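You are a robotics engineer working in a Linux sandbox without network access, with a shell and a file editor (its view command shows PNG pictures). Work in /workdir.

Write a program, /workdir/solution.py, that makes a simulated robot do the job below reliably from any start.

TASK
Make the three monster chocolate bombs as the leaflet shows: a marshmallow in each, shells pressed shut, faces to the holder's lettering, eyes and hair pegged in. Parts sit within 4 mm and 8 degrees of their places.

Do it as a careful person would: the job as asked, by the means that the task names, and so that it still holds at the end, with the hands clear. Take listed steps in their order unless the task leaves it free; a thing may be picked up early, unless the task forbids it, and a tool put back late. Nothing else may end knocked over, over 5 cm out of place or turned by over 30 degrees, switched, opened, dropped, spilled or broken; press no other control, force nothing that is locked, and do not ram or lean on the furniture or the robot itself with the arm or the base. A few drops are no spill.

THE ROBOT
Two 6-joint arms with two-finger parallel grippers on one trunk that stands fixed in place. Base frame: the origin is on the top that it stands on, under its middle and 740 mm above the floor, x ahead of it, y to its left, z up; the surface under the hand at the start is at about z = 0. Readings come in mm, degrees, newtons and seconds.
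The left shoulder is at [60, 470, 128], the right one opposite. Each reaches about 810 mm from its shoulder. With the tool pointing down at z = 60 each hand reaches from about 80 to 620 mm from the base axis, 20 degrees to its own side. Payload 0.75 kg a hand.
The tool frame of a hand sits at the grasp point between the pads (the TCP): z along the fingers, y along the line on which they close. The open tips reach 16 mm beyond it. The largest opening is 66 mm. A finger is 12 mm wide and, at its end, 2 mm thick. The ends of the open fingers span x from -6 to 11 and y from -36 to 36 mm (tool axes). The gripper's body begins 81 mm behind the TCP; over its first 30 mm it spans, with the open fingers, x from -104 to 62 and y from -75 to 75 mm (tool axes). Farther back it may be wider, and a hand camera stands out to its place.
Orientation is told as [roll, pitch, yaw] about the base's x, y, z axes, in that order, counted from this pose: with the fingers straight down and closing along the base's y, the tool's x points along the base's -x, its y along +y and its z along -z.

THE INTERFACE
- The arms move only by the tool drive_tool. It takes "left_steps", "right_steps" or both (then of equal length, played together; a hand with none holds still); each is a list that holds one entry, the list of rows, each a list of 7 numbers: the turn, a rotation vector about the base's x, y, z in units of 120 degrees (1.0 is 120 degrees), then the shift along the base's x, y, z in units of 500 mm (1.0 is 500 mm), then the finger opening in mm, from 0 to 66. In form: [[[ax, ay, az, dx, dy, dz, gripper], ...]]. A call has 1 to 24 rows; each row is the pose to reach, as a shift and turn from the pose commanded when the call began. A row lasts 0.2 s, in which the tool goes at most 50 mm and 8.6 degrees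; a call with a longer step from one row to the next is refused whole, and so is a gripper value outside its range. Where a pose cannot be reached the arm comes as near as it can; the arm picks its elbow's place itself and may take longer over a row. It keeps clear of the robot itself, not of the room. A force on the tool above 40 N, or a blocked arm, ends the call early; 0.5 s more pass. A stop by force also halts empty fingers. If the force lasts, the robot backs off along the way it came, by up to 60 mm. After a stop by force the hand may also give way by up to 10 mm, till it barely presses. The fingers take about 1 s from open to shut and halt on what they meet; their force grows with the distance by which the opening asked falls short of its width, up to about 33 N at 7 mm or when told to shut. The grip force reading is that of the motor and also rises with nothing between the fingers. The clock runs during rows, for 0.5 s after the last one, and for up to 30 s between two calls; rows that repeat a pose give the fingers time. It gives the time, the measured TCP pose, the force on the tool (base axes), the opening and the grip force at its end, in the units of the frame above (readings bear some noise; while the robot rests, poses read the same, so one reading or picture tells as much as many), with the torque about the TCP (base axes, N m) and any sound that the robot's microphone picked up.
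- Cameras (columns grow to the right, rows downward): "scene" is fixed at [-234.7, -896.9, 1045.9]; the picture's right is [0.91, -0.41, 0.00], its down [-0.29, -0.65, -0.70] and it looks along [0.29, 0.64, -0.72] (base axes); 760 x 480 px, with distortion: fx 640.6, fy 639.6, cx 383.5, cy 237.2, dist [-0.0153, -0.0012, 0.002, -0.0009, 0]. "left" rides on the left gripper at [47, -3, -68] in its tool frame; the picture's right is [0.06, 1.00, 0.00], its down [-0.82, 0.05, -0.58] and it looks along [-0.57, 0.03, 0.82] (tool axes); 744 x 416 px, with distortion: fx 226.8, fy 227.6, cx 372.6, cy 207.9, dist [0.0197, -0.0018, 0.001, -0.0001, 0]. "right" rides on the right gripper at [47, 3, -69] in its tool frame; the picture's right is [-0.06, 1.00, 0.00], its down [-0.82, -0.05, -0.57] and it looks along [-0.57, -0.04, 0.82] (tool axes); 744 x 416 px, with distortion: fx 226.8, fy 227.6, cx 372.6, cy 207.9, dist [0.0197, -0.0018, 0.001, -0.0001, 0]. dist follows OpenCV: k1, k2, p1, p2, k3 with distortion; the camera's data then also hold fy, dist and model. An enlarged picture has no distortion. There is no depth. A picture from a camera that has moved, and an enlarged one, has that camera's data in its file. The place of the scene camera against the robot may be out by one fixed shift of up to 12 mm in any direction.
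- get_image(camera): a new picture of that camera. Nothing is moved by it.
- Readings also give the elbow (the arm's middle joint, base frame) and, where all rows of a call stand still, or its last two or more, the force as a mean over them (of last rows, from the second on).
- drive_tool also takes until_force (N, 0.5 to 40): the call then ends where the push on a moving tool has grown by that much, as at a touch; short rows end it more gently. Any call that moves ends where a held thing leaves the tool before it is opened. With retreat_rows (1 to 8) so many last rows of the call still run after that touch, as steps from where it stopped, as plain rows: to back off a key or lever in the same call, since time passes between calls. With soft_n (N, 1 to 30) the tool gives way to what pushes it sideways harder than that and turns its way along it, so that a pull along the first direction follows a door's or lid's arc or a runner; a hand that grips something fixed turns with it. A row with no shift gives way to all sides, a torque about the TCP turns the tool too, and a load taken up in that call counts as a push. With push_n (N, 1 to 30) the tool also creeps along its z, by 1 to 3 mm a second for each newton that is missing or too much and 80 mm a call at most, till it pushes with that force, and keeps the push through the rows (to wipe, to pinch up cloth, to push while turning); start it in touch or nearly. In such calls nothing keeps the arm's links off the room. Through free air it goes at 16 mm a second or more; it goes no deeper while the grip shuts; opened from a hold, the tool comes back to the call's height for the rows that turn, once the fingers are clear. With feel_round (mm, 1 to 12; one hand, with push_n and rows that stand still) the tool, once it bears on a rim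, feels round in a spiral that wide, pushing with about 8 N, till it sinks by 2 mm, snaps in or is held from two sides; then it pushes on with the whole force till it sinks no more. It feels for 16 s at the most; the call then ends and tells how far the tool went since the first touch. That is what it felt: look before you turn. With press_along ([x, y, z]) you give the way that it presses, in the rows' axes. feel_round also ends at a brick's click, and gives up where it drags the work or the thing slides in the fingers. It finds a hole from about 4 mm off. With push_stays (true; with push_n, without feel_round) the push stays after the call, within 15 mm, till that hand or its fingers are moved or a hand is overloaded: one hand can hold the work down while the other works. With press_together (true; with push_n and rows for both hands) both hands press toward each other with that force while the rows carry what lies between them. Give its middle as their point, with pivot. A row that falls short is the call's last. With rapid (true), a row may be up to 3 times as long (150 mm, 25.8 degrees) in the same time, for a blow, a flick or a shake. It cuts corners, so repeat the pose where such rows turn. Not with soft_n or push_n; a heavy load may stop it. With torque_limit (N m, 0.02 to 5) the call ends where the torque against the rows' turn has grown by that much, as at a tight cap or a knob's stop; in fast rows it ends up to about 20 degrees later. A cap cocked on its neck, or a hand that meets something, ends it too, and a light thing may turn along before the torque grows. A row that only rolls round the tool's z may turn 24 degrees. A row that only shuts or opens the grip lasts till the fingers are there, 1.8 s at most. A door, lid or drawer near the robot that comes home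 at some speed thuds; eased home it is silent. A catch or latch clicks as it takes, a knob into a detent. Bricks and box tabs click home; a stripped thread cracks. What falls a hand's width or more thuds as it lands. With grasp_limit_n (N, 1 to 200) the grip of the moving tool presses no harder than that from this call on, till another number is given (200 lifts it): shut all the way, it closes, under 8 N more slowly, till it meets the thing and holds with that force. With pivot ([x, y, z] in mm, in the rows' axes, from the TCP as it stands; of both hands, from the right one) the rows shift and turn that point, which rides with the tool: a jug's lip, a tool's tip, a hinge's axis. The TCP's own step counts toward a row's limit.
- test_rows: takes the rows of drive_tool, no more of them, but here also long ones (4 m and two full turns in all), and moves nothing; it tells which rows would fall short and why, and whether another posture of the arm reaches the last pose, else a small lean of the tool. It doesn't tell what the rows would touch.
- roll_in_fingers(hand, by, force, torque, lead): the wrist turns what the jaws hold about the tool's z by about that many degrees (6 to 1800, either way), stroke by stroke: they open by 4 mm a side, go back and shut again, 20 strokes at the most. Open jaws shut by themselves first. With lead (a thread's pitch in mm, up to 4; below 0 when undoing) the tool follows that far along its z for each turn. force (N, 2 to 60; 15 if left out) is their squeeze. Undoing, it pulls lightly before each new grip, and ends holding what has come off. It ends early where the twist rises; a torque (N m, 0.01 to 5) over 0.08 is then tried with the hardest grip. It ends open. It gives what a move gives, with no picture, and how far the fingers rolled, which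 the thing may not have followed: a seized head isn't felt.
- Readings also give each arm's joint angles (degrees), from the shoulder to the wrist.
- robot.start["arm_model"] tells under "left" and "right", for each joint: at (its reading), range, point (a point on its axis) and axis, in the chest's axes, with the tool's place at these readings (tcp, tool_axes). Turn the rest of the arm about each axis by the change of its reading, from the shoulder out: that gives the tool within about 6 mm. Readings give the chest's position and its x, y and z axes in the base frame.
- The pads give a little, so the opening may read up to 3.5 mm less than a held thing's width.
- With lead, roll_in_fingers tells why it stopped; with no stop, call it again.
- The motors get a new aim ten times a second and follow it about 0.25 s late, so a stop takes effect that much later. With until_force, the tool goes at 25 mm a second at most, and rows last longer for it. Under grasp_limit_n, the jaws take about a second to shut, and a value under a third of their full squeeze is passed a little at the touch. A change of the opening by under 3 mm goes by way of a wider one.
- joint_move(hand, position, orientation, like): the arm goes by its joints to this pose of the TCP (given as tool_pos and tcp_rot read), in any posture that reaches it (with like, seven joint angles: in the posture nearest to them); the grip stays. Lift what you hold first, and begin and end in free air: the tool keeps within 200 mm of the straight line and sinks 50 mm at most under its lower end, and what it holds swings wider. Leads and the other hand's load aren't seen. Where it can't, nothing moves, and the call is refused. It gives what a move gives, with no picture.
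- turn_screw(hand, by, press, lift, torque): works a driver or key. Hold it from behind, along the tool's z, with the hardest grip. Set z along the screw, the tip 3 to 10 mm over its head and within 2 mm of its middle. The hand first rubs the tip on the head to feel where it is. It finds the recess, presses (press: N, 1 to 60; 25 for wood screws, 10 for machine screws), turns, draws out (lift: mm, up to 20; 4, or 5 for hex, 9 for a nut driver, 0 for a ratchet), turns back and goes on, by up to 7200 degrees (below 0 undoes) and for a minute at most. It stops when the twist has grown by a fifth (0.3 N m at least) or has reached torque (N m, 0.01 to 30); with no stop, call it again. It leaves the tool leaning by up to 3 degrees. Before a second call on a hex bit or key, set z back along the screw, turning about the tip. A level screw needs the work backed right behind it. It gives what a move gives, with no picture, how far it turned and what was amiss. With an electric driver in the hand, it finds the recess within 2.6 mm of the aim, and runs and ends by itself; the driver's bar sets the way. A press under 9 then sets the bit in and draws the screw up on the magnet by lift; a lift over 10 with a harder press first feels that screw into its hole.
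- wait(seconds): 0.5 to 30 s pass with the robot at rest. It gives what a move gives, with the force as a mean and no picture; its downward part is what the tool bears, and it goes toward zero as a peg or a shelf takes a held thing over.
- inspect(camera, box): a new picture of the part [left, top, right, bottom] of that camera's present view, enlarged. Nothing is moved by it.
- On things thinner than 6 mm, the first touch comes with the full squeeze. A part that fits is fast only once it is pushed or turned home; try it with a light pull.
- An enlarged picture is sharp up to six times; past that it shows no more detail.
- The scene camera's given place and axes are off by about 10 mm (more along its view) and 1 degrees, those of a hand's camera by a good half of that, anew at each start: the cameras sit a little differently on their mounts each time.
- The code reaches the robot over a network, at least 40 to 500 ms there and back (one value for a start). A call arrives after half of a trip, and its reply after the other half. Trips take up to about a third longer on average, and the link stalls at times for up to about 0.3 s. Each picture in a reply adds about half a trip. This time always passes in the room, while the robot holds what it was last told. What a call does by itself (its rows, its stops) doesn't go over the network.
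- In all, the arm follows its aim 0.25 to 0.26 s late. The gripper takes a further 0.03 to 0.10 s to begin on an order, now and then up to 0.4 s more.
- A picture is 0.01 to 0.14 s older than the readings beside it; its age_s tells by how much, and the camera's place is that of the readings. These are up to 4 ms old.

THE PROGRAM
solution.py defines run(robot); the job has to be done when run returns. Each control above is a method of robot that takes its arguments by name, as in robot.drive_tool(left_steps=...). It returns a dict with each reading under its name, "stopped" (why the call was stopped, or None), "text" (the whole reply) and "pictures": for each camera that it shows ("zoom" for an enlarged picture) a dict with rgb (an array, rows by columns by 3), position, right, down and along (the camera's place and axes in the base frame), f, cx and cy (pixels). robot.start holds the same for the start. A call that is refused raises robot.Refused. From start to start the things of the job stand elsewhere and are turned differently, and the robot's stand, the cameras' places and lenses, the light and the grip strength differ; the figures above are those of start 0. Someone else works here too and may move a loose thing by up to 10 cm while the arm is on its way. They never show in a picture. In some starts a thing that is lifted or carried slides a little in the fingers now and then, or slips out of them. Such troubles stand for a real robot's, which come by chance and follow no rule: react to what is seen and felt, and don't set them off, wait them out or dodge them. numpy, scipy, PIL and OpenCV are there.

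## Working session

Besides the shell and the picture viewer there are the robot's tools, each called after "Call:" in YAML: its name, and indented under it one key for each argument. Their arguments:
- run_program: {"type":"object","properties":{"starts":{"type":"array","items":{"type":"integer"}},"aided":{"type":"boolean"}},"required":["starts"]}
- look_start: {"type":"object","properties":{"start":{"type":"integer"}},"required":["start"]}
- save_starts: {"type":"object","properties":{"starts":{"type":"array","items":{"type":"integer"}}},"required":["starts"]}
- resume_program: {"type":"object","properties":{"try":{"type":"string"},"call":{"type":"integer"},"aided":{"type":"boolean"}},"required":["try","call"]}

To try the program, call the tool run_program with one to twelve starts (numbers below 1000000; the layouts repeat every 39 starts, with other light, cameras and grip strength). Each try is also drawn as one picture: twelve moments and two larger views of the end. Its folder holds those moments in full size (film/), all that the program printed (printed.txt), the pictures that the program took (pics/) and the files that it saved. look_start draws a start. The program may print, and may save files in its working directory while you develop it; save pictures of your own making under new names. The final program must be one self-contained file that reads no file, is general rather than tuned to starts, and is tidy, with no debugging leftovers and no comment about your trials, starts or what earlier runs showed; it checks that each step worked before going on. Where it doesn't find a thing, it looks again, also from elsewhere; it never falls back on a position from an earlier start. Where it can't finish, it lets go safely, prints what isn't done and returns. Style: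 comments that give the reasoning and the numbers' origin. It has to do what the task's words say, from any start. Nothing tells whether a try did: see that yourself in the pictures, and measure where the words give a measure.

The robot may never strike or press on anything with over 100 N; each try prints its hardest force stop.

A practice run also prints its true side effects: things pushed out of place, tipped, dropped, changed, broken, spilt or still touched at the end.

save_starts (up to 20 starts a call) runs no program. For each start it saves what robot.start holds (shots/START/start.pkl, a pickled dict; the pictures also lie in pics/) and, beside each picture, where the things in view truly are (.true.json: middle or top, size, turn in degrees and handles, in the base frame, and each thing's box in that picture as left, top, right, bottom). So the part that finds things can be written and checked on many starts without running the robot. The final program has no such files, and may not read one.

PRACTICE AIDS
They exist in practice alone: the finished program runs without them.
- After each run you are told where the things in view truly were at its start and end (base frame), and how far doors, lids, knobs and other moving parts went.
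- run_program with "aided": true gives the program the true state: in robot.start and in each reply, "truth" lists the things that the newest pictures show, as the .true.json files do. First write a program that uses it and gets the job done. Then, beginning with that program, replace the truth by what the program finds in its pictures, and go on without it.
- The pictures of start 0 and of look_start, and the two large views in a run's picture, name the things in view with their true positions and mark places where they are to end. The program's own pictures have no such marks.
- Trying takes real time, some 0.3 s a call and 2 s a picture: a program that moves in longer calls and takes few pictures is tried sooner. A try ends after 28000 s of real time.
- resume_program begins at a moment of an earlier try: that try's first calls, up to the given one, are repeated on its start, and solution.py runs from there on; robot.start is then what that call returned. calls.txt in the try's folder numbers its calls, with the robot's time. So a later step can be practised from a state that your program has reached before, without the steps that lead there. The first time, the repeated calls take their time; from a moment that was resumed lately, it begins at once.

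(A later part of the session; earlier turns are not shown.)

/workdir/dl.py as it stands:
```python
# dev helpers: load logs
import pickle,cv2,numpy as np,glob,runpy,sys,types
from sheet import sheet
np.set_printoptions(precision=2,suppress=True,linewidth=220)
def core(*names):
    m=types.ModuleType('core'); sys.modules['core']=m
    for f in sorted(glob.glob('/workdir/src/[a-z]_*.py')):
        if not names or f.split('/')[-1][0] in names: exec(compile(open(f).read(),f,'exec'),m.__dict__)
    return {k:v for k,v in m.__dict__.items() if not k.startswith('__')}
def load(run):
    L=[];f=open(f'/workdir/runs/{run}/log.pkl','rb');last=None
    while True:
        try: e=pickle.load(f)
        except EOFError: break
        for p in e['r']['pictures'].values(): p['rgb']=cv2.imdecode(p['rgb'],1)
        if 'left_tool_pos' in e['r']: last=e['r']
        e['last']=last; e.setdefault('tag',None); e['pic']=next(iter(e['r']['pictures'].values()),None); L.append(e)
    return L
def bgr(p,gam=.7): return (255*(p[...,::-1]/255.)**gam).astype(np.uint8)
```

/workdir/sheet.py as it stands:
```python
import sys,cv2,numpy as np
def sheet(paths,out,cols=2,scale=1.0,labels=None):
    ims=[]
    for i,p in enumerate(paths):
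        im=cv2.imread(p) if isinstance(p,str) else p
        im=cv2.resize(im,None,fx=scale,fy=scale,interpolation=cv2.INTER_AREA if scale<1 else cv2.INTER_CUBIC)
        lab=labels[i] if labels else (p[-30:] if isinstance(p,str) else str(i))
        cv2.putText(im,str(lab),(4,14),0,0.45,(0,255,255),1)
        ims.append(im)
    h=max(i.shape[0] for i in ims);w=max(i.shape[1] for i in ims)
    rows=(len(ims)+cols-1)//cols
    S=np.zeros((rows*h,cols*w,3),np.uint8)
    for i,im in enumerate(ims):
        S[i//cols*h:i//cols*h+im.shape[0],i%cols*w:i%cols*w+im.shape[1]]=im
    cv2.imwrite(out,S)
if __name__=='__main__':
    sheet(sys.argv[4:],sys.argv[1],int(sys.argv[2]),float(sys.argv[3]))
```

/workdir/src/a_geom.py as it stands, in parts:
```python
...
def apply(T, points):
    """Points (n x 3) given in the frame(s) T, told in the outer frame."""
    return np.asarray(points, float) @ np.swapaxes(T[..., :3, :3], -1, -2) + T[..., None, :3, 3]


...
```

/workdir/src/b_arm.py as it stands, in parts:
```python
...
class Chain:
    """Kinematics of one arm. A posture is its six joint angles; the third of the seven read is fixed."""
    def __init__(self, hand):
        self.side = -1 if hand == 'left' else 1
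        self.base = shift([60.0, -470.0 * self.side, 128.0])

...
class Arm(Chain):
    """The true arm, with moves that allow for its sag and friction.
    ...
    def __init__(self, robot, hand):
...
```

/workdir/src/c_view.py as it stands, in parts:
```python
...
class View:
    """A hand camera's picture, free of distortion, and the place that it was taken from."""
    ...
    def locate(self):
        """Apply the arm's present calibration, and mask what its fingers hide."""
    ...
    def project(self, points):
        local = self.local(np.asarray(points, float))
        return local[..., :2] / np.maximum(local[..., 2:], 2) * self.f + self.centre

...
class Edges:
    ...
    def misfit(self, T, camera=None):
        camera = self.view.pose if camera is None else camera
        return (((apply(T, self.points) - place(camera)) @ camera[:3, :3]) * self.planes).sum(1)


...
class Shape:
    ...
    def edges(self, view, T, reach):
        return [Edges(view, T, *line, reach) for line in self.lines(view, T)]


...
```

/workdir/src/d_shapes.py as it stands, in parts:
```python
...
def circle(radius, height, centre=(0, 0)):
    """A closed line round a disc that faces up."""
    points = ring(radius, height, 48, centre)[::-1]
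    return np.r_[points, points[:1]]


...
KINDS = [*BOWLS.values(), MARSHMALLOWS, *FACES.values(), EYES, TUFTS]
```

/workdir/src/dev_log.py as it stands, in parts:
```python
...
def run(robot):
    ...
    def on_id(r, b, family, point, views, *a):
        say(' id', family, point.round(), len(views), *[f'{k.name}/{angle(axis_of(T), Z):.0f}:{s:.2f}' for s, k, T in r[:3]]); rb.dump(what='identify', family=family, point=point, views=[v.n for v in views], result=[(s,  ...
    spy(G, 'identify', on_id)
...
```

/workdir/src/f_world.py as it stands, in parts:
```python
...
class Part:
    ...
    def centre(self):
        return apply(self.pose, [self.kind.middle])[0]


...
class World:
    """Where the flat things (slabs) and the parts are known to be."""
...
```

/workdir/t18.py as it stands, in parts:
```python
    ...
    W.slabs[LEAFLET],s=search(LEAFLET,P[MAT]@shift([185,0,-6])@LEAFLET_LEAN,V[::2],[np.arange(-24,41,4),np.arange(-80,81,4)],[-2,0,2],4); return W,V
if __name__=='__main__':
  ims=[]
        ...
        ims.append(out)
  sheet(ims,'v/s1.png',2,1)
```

```bash
cd /workdir; head -8 runs/014_start4/notes.txt | cut -c1-200; grep -v "grip 16\|grip 66" runs/014_start9/notes.txt | cut -c1-210 | awk 'NR<=22 || NR>48' | head -150
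```

```text
[4 8s]    grip 16 15.6
[6 11s]    grip 66.0 65.6
[7 11s] mount left 0.9 [-4.49  4.    2.91]
[10 15s]    grip 16 15.8
[12 18s]    grip 66.0 65.8
[13 18s] mount left 0.81 [-4.65  3.6   2.82]
[29 41s]    grip 16 15.9
[31 43s]    grip 66.0 66.1
[7 9s] mount left 0.97 [1.3  6.04 9.73]
[13 14s] mount left 0.81 [1.28 5.74 9.41]
[32 39s] mount right 0.91 [ 4.94  2.14 -4.52]
[38 45s] mount right 0.88 [ 4.99  2.15 -4.7 ]
[79 120s] calibrated [array([ 0.3 , -0.42,  0.27, -0.2 ,  0.09,  4.45]), array([-0.52, -0.5 , -0.62,  0.9 ,  2.43,  0.18])] [269.7  19.6  24. ] tilt 0.0@0 yaw 95 [297.8   7.2  12. ] tilt 0.0@0 yaw -0 [ 269.8 -2
[79 120s] spots green[360 390]0.95 green[251 315]0.40 purple[401 251]0.98 purple[102 259]0.55 orange[160 367]0.96 orange[392 137]0.80 dark[ 340 -151]0.99 dark[117  -5]0.98 dark[378 -91]0.98 white[ 357 -324]0.99
[81 136s]  id white [368.  44.  21.] 1 eye/78:0.91 eye/0:0.90 eye/121:0.89
[83 139s]  id white [368.  44.  21.] 2 eye/0:0.86 eye/122:0.47 eye/87:0.37
[83 139s]   -> eye [366.9  43.9  21.3] tilt 0.1@-150 yaw 6
[85 141s]  id orange [393. 138.  21.] 1 orange bottom shell/1:0.84 orange bottom shell/1:0.83 orange bottom shell/1:0.83
[85 141s]   -> orange bottom shell [385.4 136.1  24.4] tilt 1.1@-71 yaw -11
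[87 143s]  id purple [402. 251.  21.] 1 purple face shell/1:0.77 purple bottom shell/35:0.23 purple bottom shell/21:0.21
[89 147s]  id purple [402. 251.  21.] 2 purple face shell/1:0.75 purple bottom shell/11:0.38 purple bottom shell/4:0.28
[89 147s]   -> purple face shell [401.8 251.4  29.1] tilt 0.6@-109 yaw 117
[91 150s]  id green [360. 391.  20.] 1 green face shell/1:0.82 green bottom shell/35:0.60 green bottom shell/14:0.60
[91 150s]   -> green face shell [359.2 393.6  28.8] tilt 1.0@-172 yaw 8
[93 152s]  id green [251. 316.  21.] 1 green bottom shell/0:0.83 green bottom shell/0:0.83 green bottom shell/37:0.35
[93 152s]   -> green bottom shell [248.1 315.   22.8] tilt 0.2@-113 yaw -160
[95 157s]  id orange [161. 367.  21.] 1 orange face shell/0:0.77 orange bottom shell/13:0.28 orange bottom shell/31:0.18
[95 157s]   -> orange face shell [160.4 366.6  28.3] tilt 0.5@-66 yaw -176
[97 159s]  id purple [102. 260.   9.] 1 purple bottom shell/1:0.83 purple bottom shell/1:0.82 purple bottom shell/1:0.82
[97 159s]   -> purple bottom shell [103.8 255.3  10.3] tilt 0.6@-99 yaw 3
[140 248s]  id dark [378. -91.  21.] 1 hair tuft/0:0.72 hair tuft/88:0.50 hair tuft/69:0.42
[140 248s]   -> hair tuft [378.6 -90.   23.2] tilt 0.2@17 yaw 3
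[142 250s]  id white [ 446. -108.   21.] 1 marshmallow/0:0.88 marshmallow/86:0.63
[142 250s]   -> marshmallow [ 446.7 -108.9   21.9] tilt 0.1@66 yaw 2
[142 250s] spots white[108 104]0.46
[142 250s] PLAN green bottom shell [248. 315.  23.] tilt 0 cost 0.4 left lean 7 to goal [277.  -65.1  24.5] tilt 0.0@0 yaw 95 0.2s
[145 258s]    follow True 0.99 moved [-1.75 -0.04  0.47  0.15 -0.47 -0.  ] [246.4 315.   11.8] tilt 0.6@-148 yaw -160
[148 263s]    descend 3 miss [-0.44 -0.33  0.49] rot 0.5 F [0.3 0.8 1.7]
[149 265s]    grip 0 53.5
[152 270s]    hold 0.76 moved [ 0.3   0.1  -0.32  0.2   1.62  0.24]
[152 270s]    seat 1.0 moved [0. 0. 0. 0. 0. 0.] [277.  -65.1  24.5] tilt 0.0@0 yaw 95
[159 280s]    descend 7 miss [ 0.17 -1.29  1.39] rot 0.3 F [-3.8  8.7 -1.1]
[160 282s]    push -3.0 miss [-0.47  0.92 -1.43] tip z 42.8 F [-2.6  7.1  4.4] gap 53.5
[161 283s]    push 0.0 miss [0.01 0.08 0.  ] tip z 42.8 F [-5.3  8.6  1.3] gap 53.5
[162 285s]    grip 60.5 60.3
[164 286s]    follow True 0.91 moved [-0.54 -0.7   0.9  -0.04  0.11 -0.  ] [277.  -66.7  26.8] tilt 0.1@87 yaw -163
[164 286s] PLAN orange bottom shell [385. 136.  24.] tilt 1 cost 0.3 left lean 1 to goal [269.7  19.6  24.5] tilt 0.0@0 yaw 95 0.2s
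[167 295s]    follow True 0.91 moved [-0.72 -0.59 -0.93  0.03  0.45  0.01] [384.6 135.7  12. ] tilt 1.3@-53 yaw -11
[174 306s]    descend 7 miss [ 0.23 -0.36 -0.73] rot 0.3 F [ 3.3 -3.8 -0.7]
[175 308s]    grip 0 52.9
[178 312s]    hold 0.72 moved [-0.15 -0.05  0.15  0.71  0.85 -0.25]
[178 312s]    seat 1.0 moved [0. 0. 0. 0. 0. 0.] [269.7  19.6  24.5] tilt 0.0@0 yaw 95
[185 324s]    descend 7 miss [-0.52  1.83 -1.74] rot 0.5 F [ 0.4 -3.7  0.1]
[186 326s]    push -3.0 miss [-1.09  0.38 -0.86] tip z 44.4 F [ 0.4 -1.6  5.6] gap 52.9
[187 327s]    push 0.0 miss [ 0.65 -1.52 -0.09] tip z 44.5 F [-1.   2.2 -0.6] gap 52.9
[188 328s]    grip 60.5 59.9
[190 330s]    follow True 0.9 moved [-0.46  0.32  1.14  1.25 -0.52  0.01] [270.5  19.5  26.5] tilt 1.4@-134 yaw -10
[190 330s] PLAN purple bottom shell [104. 255.  10.] tilt 1 cost 0.3 left lean 1 to goal [262.4 104.3  24.5] tilt 0.0@0 yaw 95 0.1s
[192 333s]    follow False 0.0 moved [0. 0. 0. 0. 0. 0.] [103.8 255.5  -1.2] tilt 0.6@-99 yaw 3
[192 333s] TROUBLE the purple bottom shell is no longer where it was [103.81 255.34  10.31]
[198 342s] spots purple[ 61 329]0.46 white[109 100]0.58
[200 346s]  id purple [ 62. 329.   9.] 1 purple bottom shell/1:0.74 purple bottom shell/1:0.74 purple bottom shell/40:0.27
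[203 355s]  id purple [ 62. 329.   9.] 2 purple bottom shell/0:0.73 purple bottom shell/0:0.73
[203 355s]   -> purple bottom shell [ 63.  329.3  10.6] tilt 0.5@-87 yaw 27
[205 360s]  id white [109. 100.   9.] 1 eye/0:0.65 eye/122:0.64 eye/84:0.55
[207 363s]  id white [109. 100.   9.] 2 eye/0:0.58 eye/120:0.34 eye/43:0.27
[210 373s]  id white [109. 100.   9.] 3 eye/0:0.58 eye/123:0.20 eye/48:0.19
[210 373s]   -> None None None
[210 373s] spots white[109 100]0.57
[210 373s] PLAN purple bottom shell [ 63. 329.  11.] tilt 0 cost 0.7 left lean 15 to goal [262.4 104.3  24.5] tilt 0.0@0 yaw 95 0.1s
[213 382s]    follow True 0.97 moved [ 1.47  0.55  0.46 -0.24 -0.73 -0.01] [ 64.4 330.   -0.5] tilt 0.7@-160 yaw 27
[216 387s]    descend 3 miss [-0.06 -0.35  0.26] rot 0.4 F [0.  0.  1.7]
[217 389s]    grip 0 53.9
[220 394s]    hold 0.93 moved [ 0.98  0.14  0.07 -0.64  0.13  0.61]
[220 394s]    seat 1.0 moved [0. 0. 0. 0. 0. 0.] [262.4 104.3  24.5] tilt 0.0@0 yaw 95
[227 405s]    descend 7 miss [1.09 0.14 1.21] rot 0.7 F [ 0.8 -0.1 -2.2]
[228 407s]    push -3.0 miss [-0.21  0.82 -1.65] tip z 44.7 F [-0.  -2.3  6.3] gap 53.9
[229 408s]    push 0.0 miss [-0.03 -0.01 -0.01] tip z 44.7 F [-1.5  1.5  2.5] gap 53.9
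[230 410s]    grip 60.5 60.9
[232 412s]    follow True 0.93 moved [ 0.83 -0.23  0.6   0.58 -1.25  0.  ] [263.4 103.2  26.8] tilt 1.2@-163 yaw 27
[232 412s] PLAN marshmallow [ 447. -109.   22.] tilt 0 cost 0.0 right lean 0 to goal [277.  -66.7  32.8] tilt 0.1@87 yaw -163 0.6s
[235 421s]    follow True 1.0 moved [-1.56 -0.18  1.24 -0.2  -0.41  0.  ] [ 445.2 -109.1   13.1] tilt 0.5@140 yaw 2
[242 430s]    descend 7 miss [-1.1  -1.19  0.04] rot 0.8 F [ 2.   1.2 -1.1]
[243 432s]    grip 0 21.0
[246 437s]    hold 0.9 moved [-0.39  0.63  0.02  0.2   0.91  0.24]
[246 437s]    seat 0.99 moved [ 1.57  0.6  -0.41  0.06 -0.08  0.  ] [278.5 -66.1  32.4] tilt 0.1@136 yaw -163
[251 444s]    descend 5 miss [-0.14  0.06  0.82] rot 0.7 F [0.3 3.  4.6]
[252 446s]    push -3.0 miss [-0.35 -0.48 -2.85] tip z 46.3 F [-0.3  0.1  9. ] gap 21.0
[253 448s]    push 0.0 miss [ 0.11  0.22 -0.11] tip z 46.4 F [-0.5 -0.3  3.2] gap 21.0
[254 449s]    grip 27.5 27.9
[256 451s]    follow True 0.99 moved [ 0.53  0.3   0.31 -0.48 -0.01 -0.01] [279.5 -65.3  35.6] tilt 0.8@145 yaw -3
[256 451s] PLAN marshmallow [ 434. -318.   22.] tilt 0 cost 0.0 right lean 0 to goal [270.4  19.4  32.5] tilt 1.4@-134 yaw -10 0.5s
[258 454s]    follow True 1.0 moved [-1.18  0.65  1.02 -0.42 -0.34 -0.  ] [ 433.1 -317.    13. ] tilt 0.5@144 yaw 1
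[261 459s]    descend 3 miss [ 0.3  -0.89  0.07] rot 2.0 F [ 0.2 -1.3  1.7]
[262 460s]    grip 0 21.0
[265 466s]    hold 0.64 moved [-0.14  0.59  0.08  0.76 -0.94  0.1 ]
[265 466s]    seat 0.94 moved [ 0.    0.87  0.03 -0.73  0.94  0.  ] [270.4  20.2  32.5] tilt 0.3@-94 yaw -10
[270 474s]    descend 5 miss [-0.34  0.12  0.47] rot 0.5 F [0.9 2.8 0. ]
[271 476s]    push -3.0 miss [-0.61 -0.82 -3.28] tip z 45.2 F [-0.1  0.1  4.4] gap 21.0
[272 478s]    push 0.0 miss [ 1.07  1.64 -0.38] tip z 45.6 F [-1.2 -1.  -0.9] gap 21.0
[273 479s]    grip 27.5 26.9
[275 481s]    follow True 0.99 moved [ 0.13 -1.53  0.2   0.21 -0.23 -0.  ] [271.2  19.6  36. ] tilt 1.2@-124 yaw 3
[275 481s] PLAN marshmallow [ 356. -325.   22.] tilt 0 cost 0.3 right lean 15 to goal [263.3 103.1  32.8] tilt 1.2@-163 yaw 27 0.2s
[277 484s]    follow True 0.98 moved [-0.09 -0.97  0.55 -0.52 -0.18 -0.  ] [ 356.4 -325.9   12.4] tilt 0.8@117 yaw 0
[280 489s]    descend 3 miss [ 0.61 -0.71 -0.66] rot 0.8 F [-2.5 -1.2  1.1]
[281 490s]    grip 0 20.9
[284 497s]    hold 0.91 moved [-0.58  0.46 -0.17  0.38 -0.37 -0.47]
[284 497s]    seat 0.91 moved [-0.44 -0.44 -0.57 -0.09  0.52  0.  ] [262.9 102.7  32.2] tilt 0.6@-157 yaw 27
[288 503s]    descend 4 miss [-0.17 -0.2  -0.11] rot 0.6 F [ 3.4 10.1 -0.8]
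[289 505s]    push -3.0 miss [-0.69 -0.79 -3.07] tip z 45.4 F [1.7 4.6 5. ] gap 21.0
[290 507s]    push 0.0 miss [ 0.64  1.53 -0.13] tip z 45.6 F [-1.9 -6.  -0.5] gap 21.0
[291 508s]    grip 27.5 27.9
[293 510s]    follow True 1.0 moved [ 0.24 -1.64  0.8  -0.55  0.55 -0.01] [263.9 101.9  36. ] tilt 0.7@-170 yaw -29
[293 510s] PLAN green face shell [359. 394.  29.] tilt 1 cost 0.1 left lean 7 to goal [278.5 -66.1  49.4] tilt 0.0@0 yaw 5 0.2s
[296 518s]    follow True 0.86 moved [-2.   -0.36  0.73  0.87  0.03 -0.03] [357.4 393.3  17.6] tilt 1.4@-135 yaw 8
[299 523s]    descend 3 miss [ 0.21 -0.58 -0.37] rot 0.3 F [ 1.5 -0.8  1.1]
[300 525s]    grip 0 52.0
[303 531s]    hold 0.6 moved [-0.26  0.21  0.06 -0.1   0.9   1.74]
[303 531s]    seat 0.82 moved [-1.13 -0.04  0.34 -0.26 -0.08  0.  ] [277.4 -66.2  49.8] tilt 0.3@107 yaw 5
[310 541s]    descend 7 miss [ 1.01 -0.69  2.75] rot 0.7 F [ 3.6 -6.7  1. ]
[311 543s]    push 0.0 miss [ 0.33 -0.95  0.08] tip z 53.0 F [ 0.8 -0.5  1.2] gap 52.0
[312 545s]    push 0.0 miss [ 0.22  0.35 -0.54] tip z 51.1 F [ 0.4 -0.5  2.4] gap 52.0
[313 547s]    push -10.0 miss [ 0.33 -0.12 -0.22] tip z 50.8 F [ 1.8 -3.5 13. ] gap 52.0
[314 550s]    push -20.0 miss [ 0.52 -0.22 -0.02] tip z 50.6 F [ 2.6 -4.5 19.6] gap 52.0
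[315 552s]    push 0.0 miss [ 0.32 -1.05 -0.48] tip z 51.1 F [ 0.5 -2.4  5. ] gap 52.0
[316 553s]    grip 60.5 60.0
[318 555s]    follow True 0.64 moved [-1.31  0.56  1.08  1.26  0.27  0.46] [275.6 -65.4  50.9] tilt 1.6@-112 yaw 5
[318 555s] PLAN orange face shell [160. 367.  28.] tilt 0 cost 0.4 left lean 15 to goal [270.4  20.3  49.5] tilt 0.0@0 yaw 5 0.2s
[320 559s]    follow True 0.79 moved [ 0.41  1.46  0.66 -0.55 -0.15 -0.33] [160.7 368.1  17. ] tilt 0.1@69 yaw -176
[323 564s]    descend 3 miss [-0.52  0.32  0.01] rot 0.2 F [ 0.5 -0.9  2. ]
[324 566s]    grip 0 52.6
[328 576s]    hold 0.77 moved [ 0.73  0.21  0.07  0.16 -0.23 -0.39]
[328 576s]    seat 0.41 moved [ 0.5  -1.78 -6.62  0.38 -0.2  -0.  ] [270.9  18.5  42.9] tilt 0.4@-117 yaw 5
[335 585s]    descend 7 miss [-0.26  0.83 -1.11] rot 1.3 F [-0.4 -0.3 10. ]
[336 587s]    push 0.0 miss [-0.39  1.08 -5.51] tip z 51.8 F [-2.3  3.6 14.6] gap 52.8
[337 589s]    push 0.0 miss [-0.46  1.4  -7.76] tip z 51.6 F [-2.3  3.8 16.4] gap 52.2
[338 591s]    push -10.0 miss [-0.55  1.42 -7.55] tip z 51.4 F [-3.2  4.2 21.7] gap 52.2
[339 594s]    push -20.0 miss [-0.54  1.44 -7.35] tip z 51.2 F [-1.2  1.4 30.9] gap 52.2
[340 596s]    push 0.0 miss [ 0.02 -0.1  -0.5 ] tip z 51.7 F [-0.3  1.4  6.3] gap 52.7
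[341 597s]    grip 60.5 60.4
[343 599s]    follow False 0.6 moved [0. 0. 0. 0. 0. 0.] [271.4  17.   50.3] tilt 0.8@170 yaw 5
[343 599s] TROUBLE the orange face shell did not stay where it was put [271.27  17.04  62.18]
[349 612s] spots white[ 27 147]0.82 white[ 59 144]0.76 white[ 363 -367]0.57 white[ 324 -366]0.55 white[ 399 -367]0.54 white[ 382 -387]0.53 white[ 432 -366]0.52 white[ 293 -367]0.49 white[ 343 -387]0.47 white[ 3
[351 615s]  id white [ 28. 147.   9.] 1 marshmallow/0:0.00 marshmallow/90:0.00 eye/0:0.00
[353 618s]  id white [ 28. 147.   9.] 2 marshmallow/0:0.00 marshmallow/90:0.00 eye/0:0.00
[353 618s]   -> None None None
[353 618s] spots white[ 27 147]0.82 white[ 59 144]0.76 white[ 363 -367]0.57 white[ 324 -366]0.55 white[ 399 -367]0.54 white[ 382 -387]0.53 white[ 432 -366]0.52 white[ 293 -367]0.49 white[ 343 -387]0.47 white[ 3
[355 621s]  id white [ 59. 145.   9.] 1 marshmallow/0:0.00 marshmallow/90:0.00 eye/0:0.00
[357 624s]  id white [ 59. 145.   9.] 2 marshmallow/0:0.00 marshmallow/90:0.00 eye/0:0.00
[357 624s]   -> None None None
[357 624s] spots white[ 27 147]0.82 white[ 59 144]0.76 white[ 363 -367]0.57 white[ 324 -366]0.55 white[ 399 -367]0.54 white[ 382 -387]0.53 white[ 432 -366]0.52 white[ 293 -367]0.49 white[ 343 -387]0.47 white[ 3
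[361 634s]  id white [ 363. -368.   21.] 1 eye/119:0.20 marshmallow/86:0.18 eye/89:0.18
[363 637s]  id white [ 363. -368.   21.] 2 marshmallow/89:0.18 eye/125:0.16 eye/85:0.14
[363 637s]   -> None None None
[363 637s] spots white[ 27 147]0.82 white[ 59 144]0.76 white[ 363 -367]0.57 white[ 324 -366]0.55 white[ 399 -367]0.54 white[ 382 -387]0.53 white[ 432 -366]0.52 white[ 293 -367]0.49 white[ 343 -387]0.47 white[ 3
[365 640s]  id white [ 324. -366.   21.] 1 eye/137:0.25 marshmallow/90:0.17 eye/48:0.16
[367 643s]  id white [ 324. -366.   21.] 2 eye/124:0.17 marshmallow/90:0.16 eye/49:0.12
[367 643s]   -> None None None
```

View /workdir/runs/014_start9/film.png

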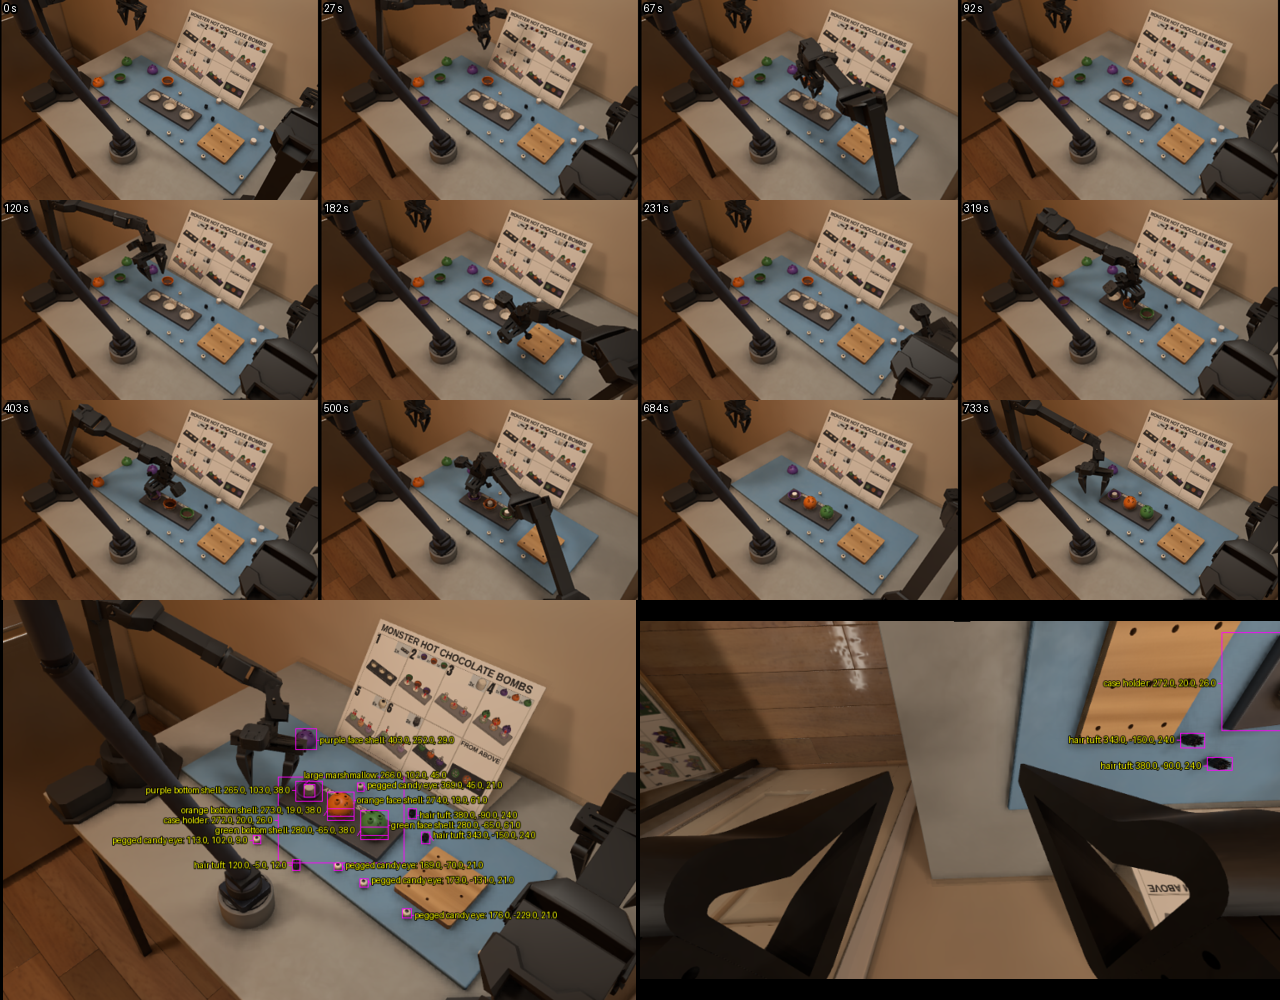

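```bash
cd /workdir && cat > lv.py <<'E'
# log viewer: python3 lv.py RUN n1 n2 ...   (overlays of the fits made on the views numbered so)
from dl import *
globals().update(core())
KN={k.name:k for k in KINDS}
def events(run):
    f=open(glob.glob(f'/workdir/runs/{run}*/log.pkl')[0] if not run[-1].isdigit() else f'/workdir/runs/{run}/log.pkl','rb'); E=[]
    while True:
        try: E.append(pickle.load(f))
        except Exception: return E
def mkarm(hand,st):
    a=Arm.__new__(Arm); Chain.__init__(a,hand); a.hand=hand; a.told=Chain(hand)
    a.zero_error,a.base,a.mount,a.told_mount,a.finger_mount,a.aim,a.bias,a.opening=st['arms'][hand=='right'][:8]; return a
def mkview(e,arm=None):
    v=View.__new__(View); v.rgb=cv2.imdecode(e['jpg'],1)[...,::-1].copy(); v.f,v.centre,v.read,v.gap,v.n=e['f'],e['centre'],e['read'],e['gap'],e['n']
    v.filled=np.pad(np.ones(np.subtract(v.rgb.shape[:2],4),np.uint8),2)
    if not e['zoom']:
        K=np.array([[v.f,0,v.centre[0]],[0,v.f,v.centre[1]],[0,0,1]]); v.filled=cv2.erode(np.uint8(v.rgb.max(2)>3),np.ones((5,5)))*v.filled
    v.arm=arm or mkarm(e['hand'],e['state']); v.channels={}; v.locate(); v.zoom=e['zoom']; v.state=e['state']; return v
def mkworld(st):
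    W=World(); W.slabs={globals()[k]:T for k,T in st['slabs'].items() if T is not None}
    for n,T,fx in st['parts']: W.parts.append(Part(KN[n],T)); W.parts[-1].fixed=fx
    return W
def overlay(v,items,gam=.7,mask=True):
    im=bgr(v.rgb,gam).copy()
    if mask: im[v.clear==0,0]=np.minimum(im[v.clear==0,0].astype(int)+30,255)
    for sh,T in items:
        for e in sh.edges(v,T,.8):
            for p,w in zip(v.project(apply(T,e.points)),e.weights/np.maximum(e.worth,1e-3)*(abs(e.misfit(T))<.3)): cv2.circle(im,tuple((p*16).astype(int)),22,(0,255,0) if w>.5 else (0,0,255),-1,cv2.LINE_AA,4)
    return im
def show(run,ns,out='v/s1.png',cols=3,scale=.7):
    E=events(run); ims=[]; lab=[]
    for e in E:
        if e['what']=='view' and e['n'] in ns:
            it=[(KN[x['kind']].shape,x['pose']) for x in E if x.get('view')==e['n']]+[(KN[x['result'][0][1]].shape,x['result'][0][2]) for x in E if x['what']=='identify' and x['views'][-1]==e['n'] and x['result']]
            ims.append(overlay(mkview(e),it)); lab.append(e['n'])
    sheet(ims,out,cols,scale,lab)
if __name__=='__main__': show(sys.argv[1],list(map(int,sys.argv[2:])))
E
python3 lv.py 014_start9 95 152 178 205 246 265 303 318 320 328 343 81; grep mount runs/014_start4/notes.txt
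```

```text
[7 11s] mount left 0.9 [-4.49  4.    2.91]
[13 18s] mount left 0.81 [-4.65  3.6   2.82]
[32 43s] mount right 0.86 [-7.32 -2.36  2.52]
[38 49s] mount right 0.78 [-7.09 -3.5   2.74]
```

View /workdir/v/s1.png

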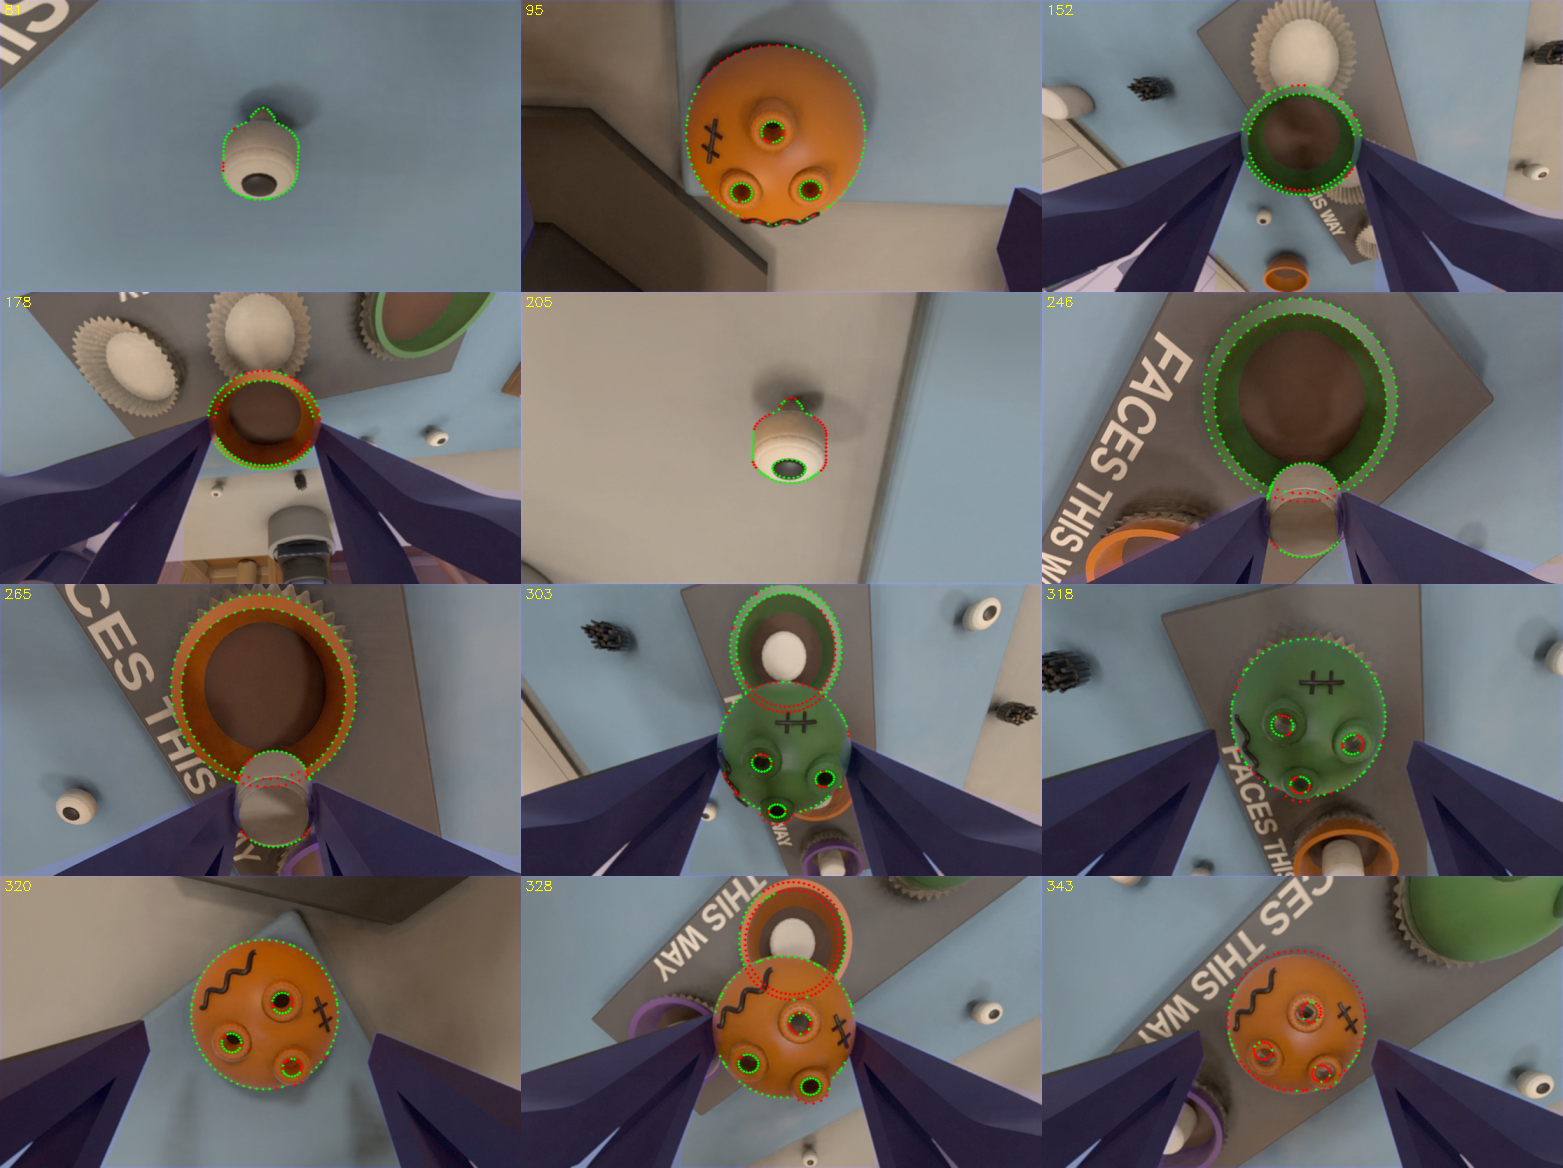

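```bash
cd /workdir; ls; wc -l src/*; cat mk.sh; ls runs
```

```text
body.py
dl.py
fake.py
fing.py
hold.py
hold2.py
hold3.py
kin.py
lib0.py
lib1.py
lv.py
mk.sh
pics
runs
sheet.py
shots
show.py
solution.py
src
st2.py
start0
stats.py
t1.py
t10.py
t11.py
t12.py
t13.py
t14.py
t15.py
t16.py
t17.py
t18.py
t19.py
t2.py
t20.py
t3.py
t4.py
t5.py
t6.py
t7.py
t8.py
t9.py
v
vis0.py
  111 src/a_geom.py
  213 src/b_arm.py
  226 src/c_view.py
  123 src/d_shapes.py
   73 src/dev_log.py
  148 src/e_calib.py
   38 src/exp1.py
   60 src/f_world.py
  167 src/g_find.py
  186 src/h_plan.py
  314 src/i_job.py
 1659 total
#!/bin/bash
cd /workdir; cat src/[a-z]_*.py $([ "$1" = final ] || echo src/dev_log.py) $2 > solution.py; python3 -c "import ast;ast.parse(open('solution.py').read())"; wc -l solution.py
002_start1
004_start9
005_start9
006_start2
007_start36
007_start5
008_start9
009_start9
010_start9
011_start20
012_start20
013_start0
013_start10
013_start13
013_start16
013_start2
013_start20
013_start25
013_start31
014_start4
014_start9
```

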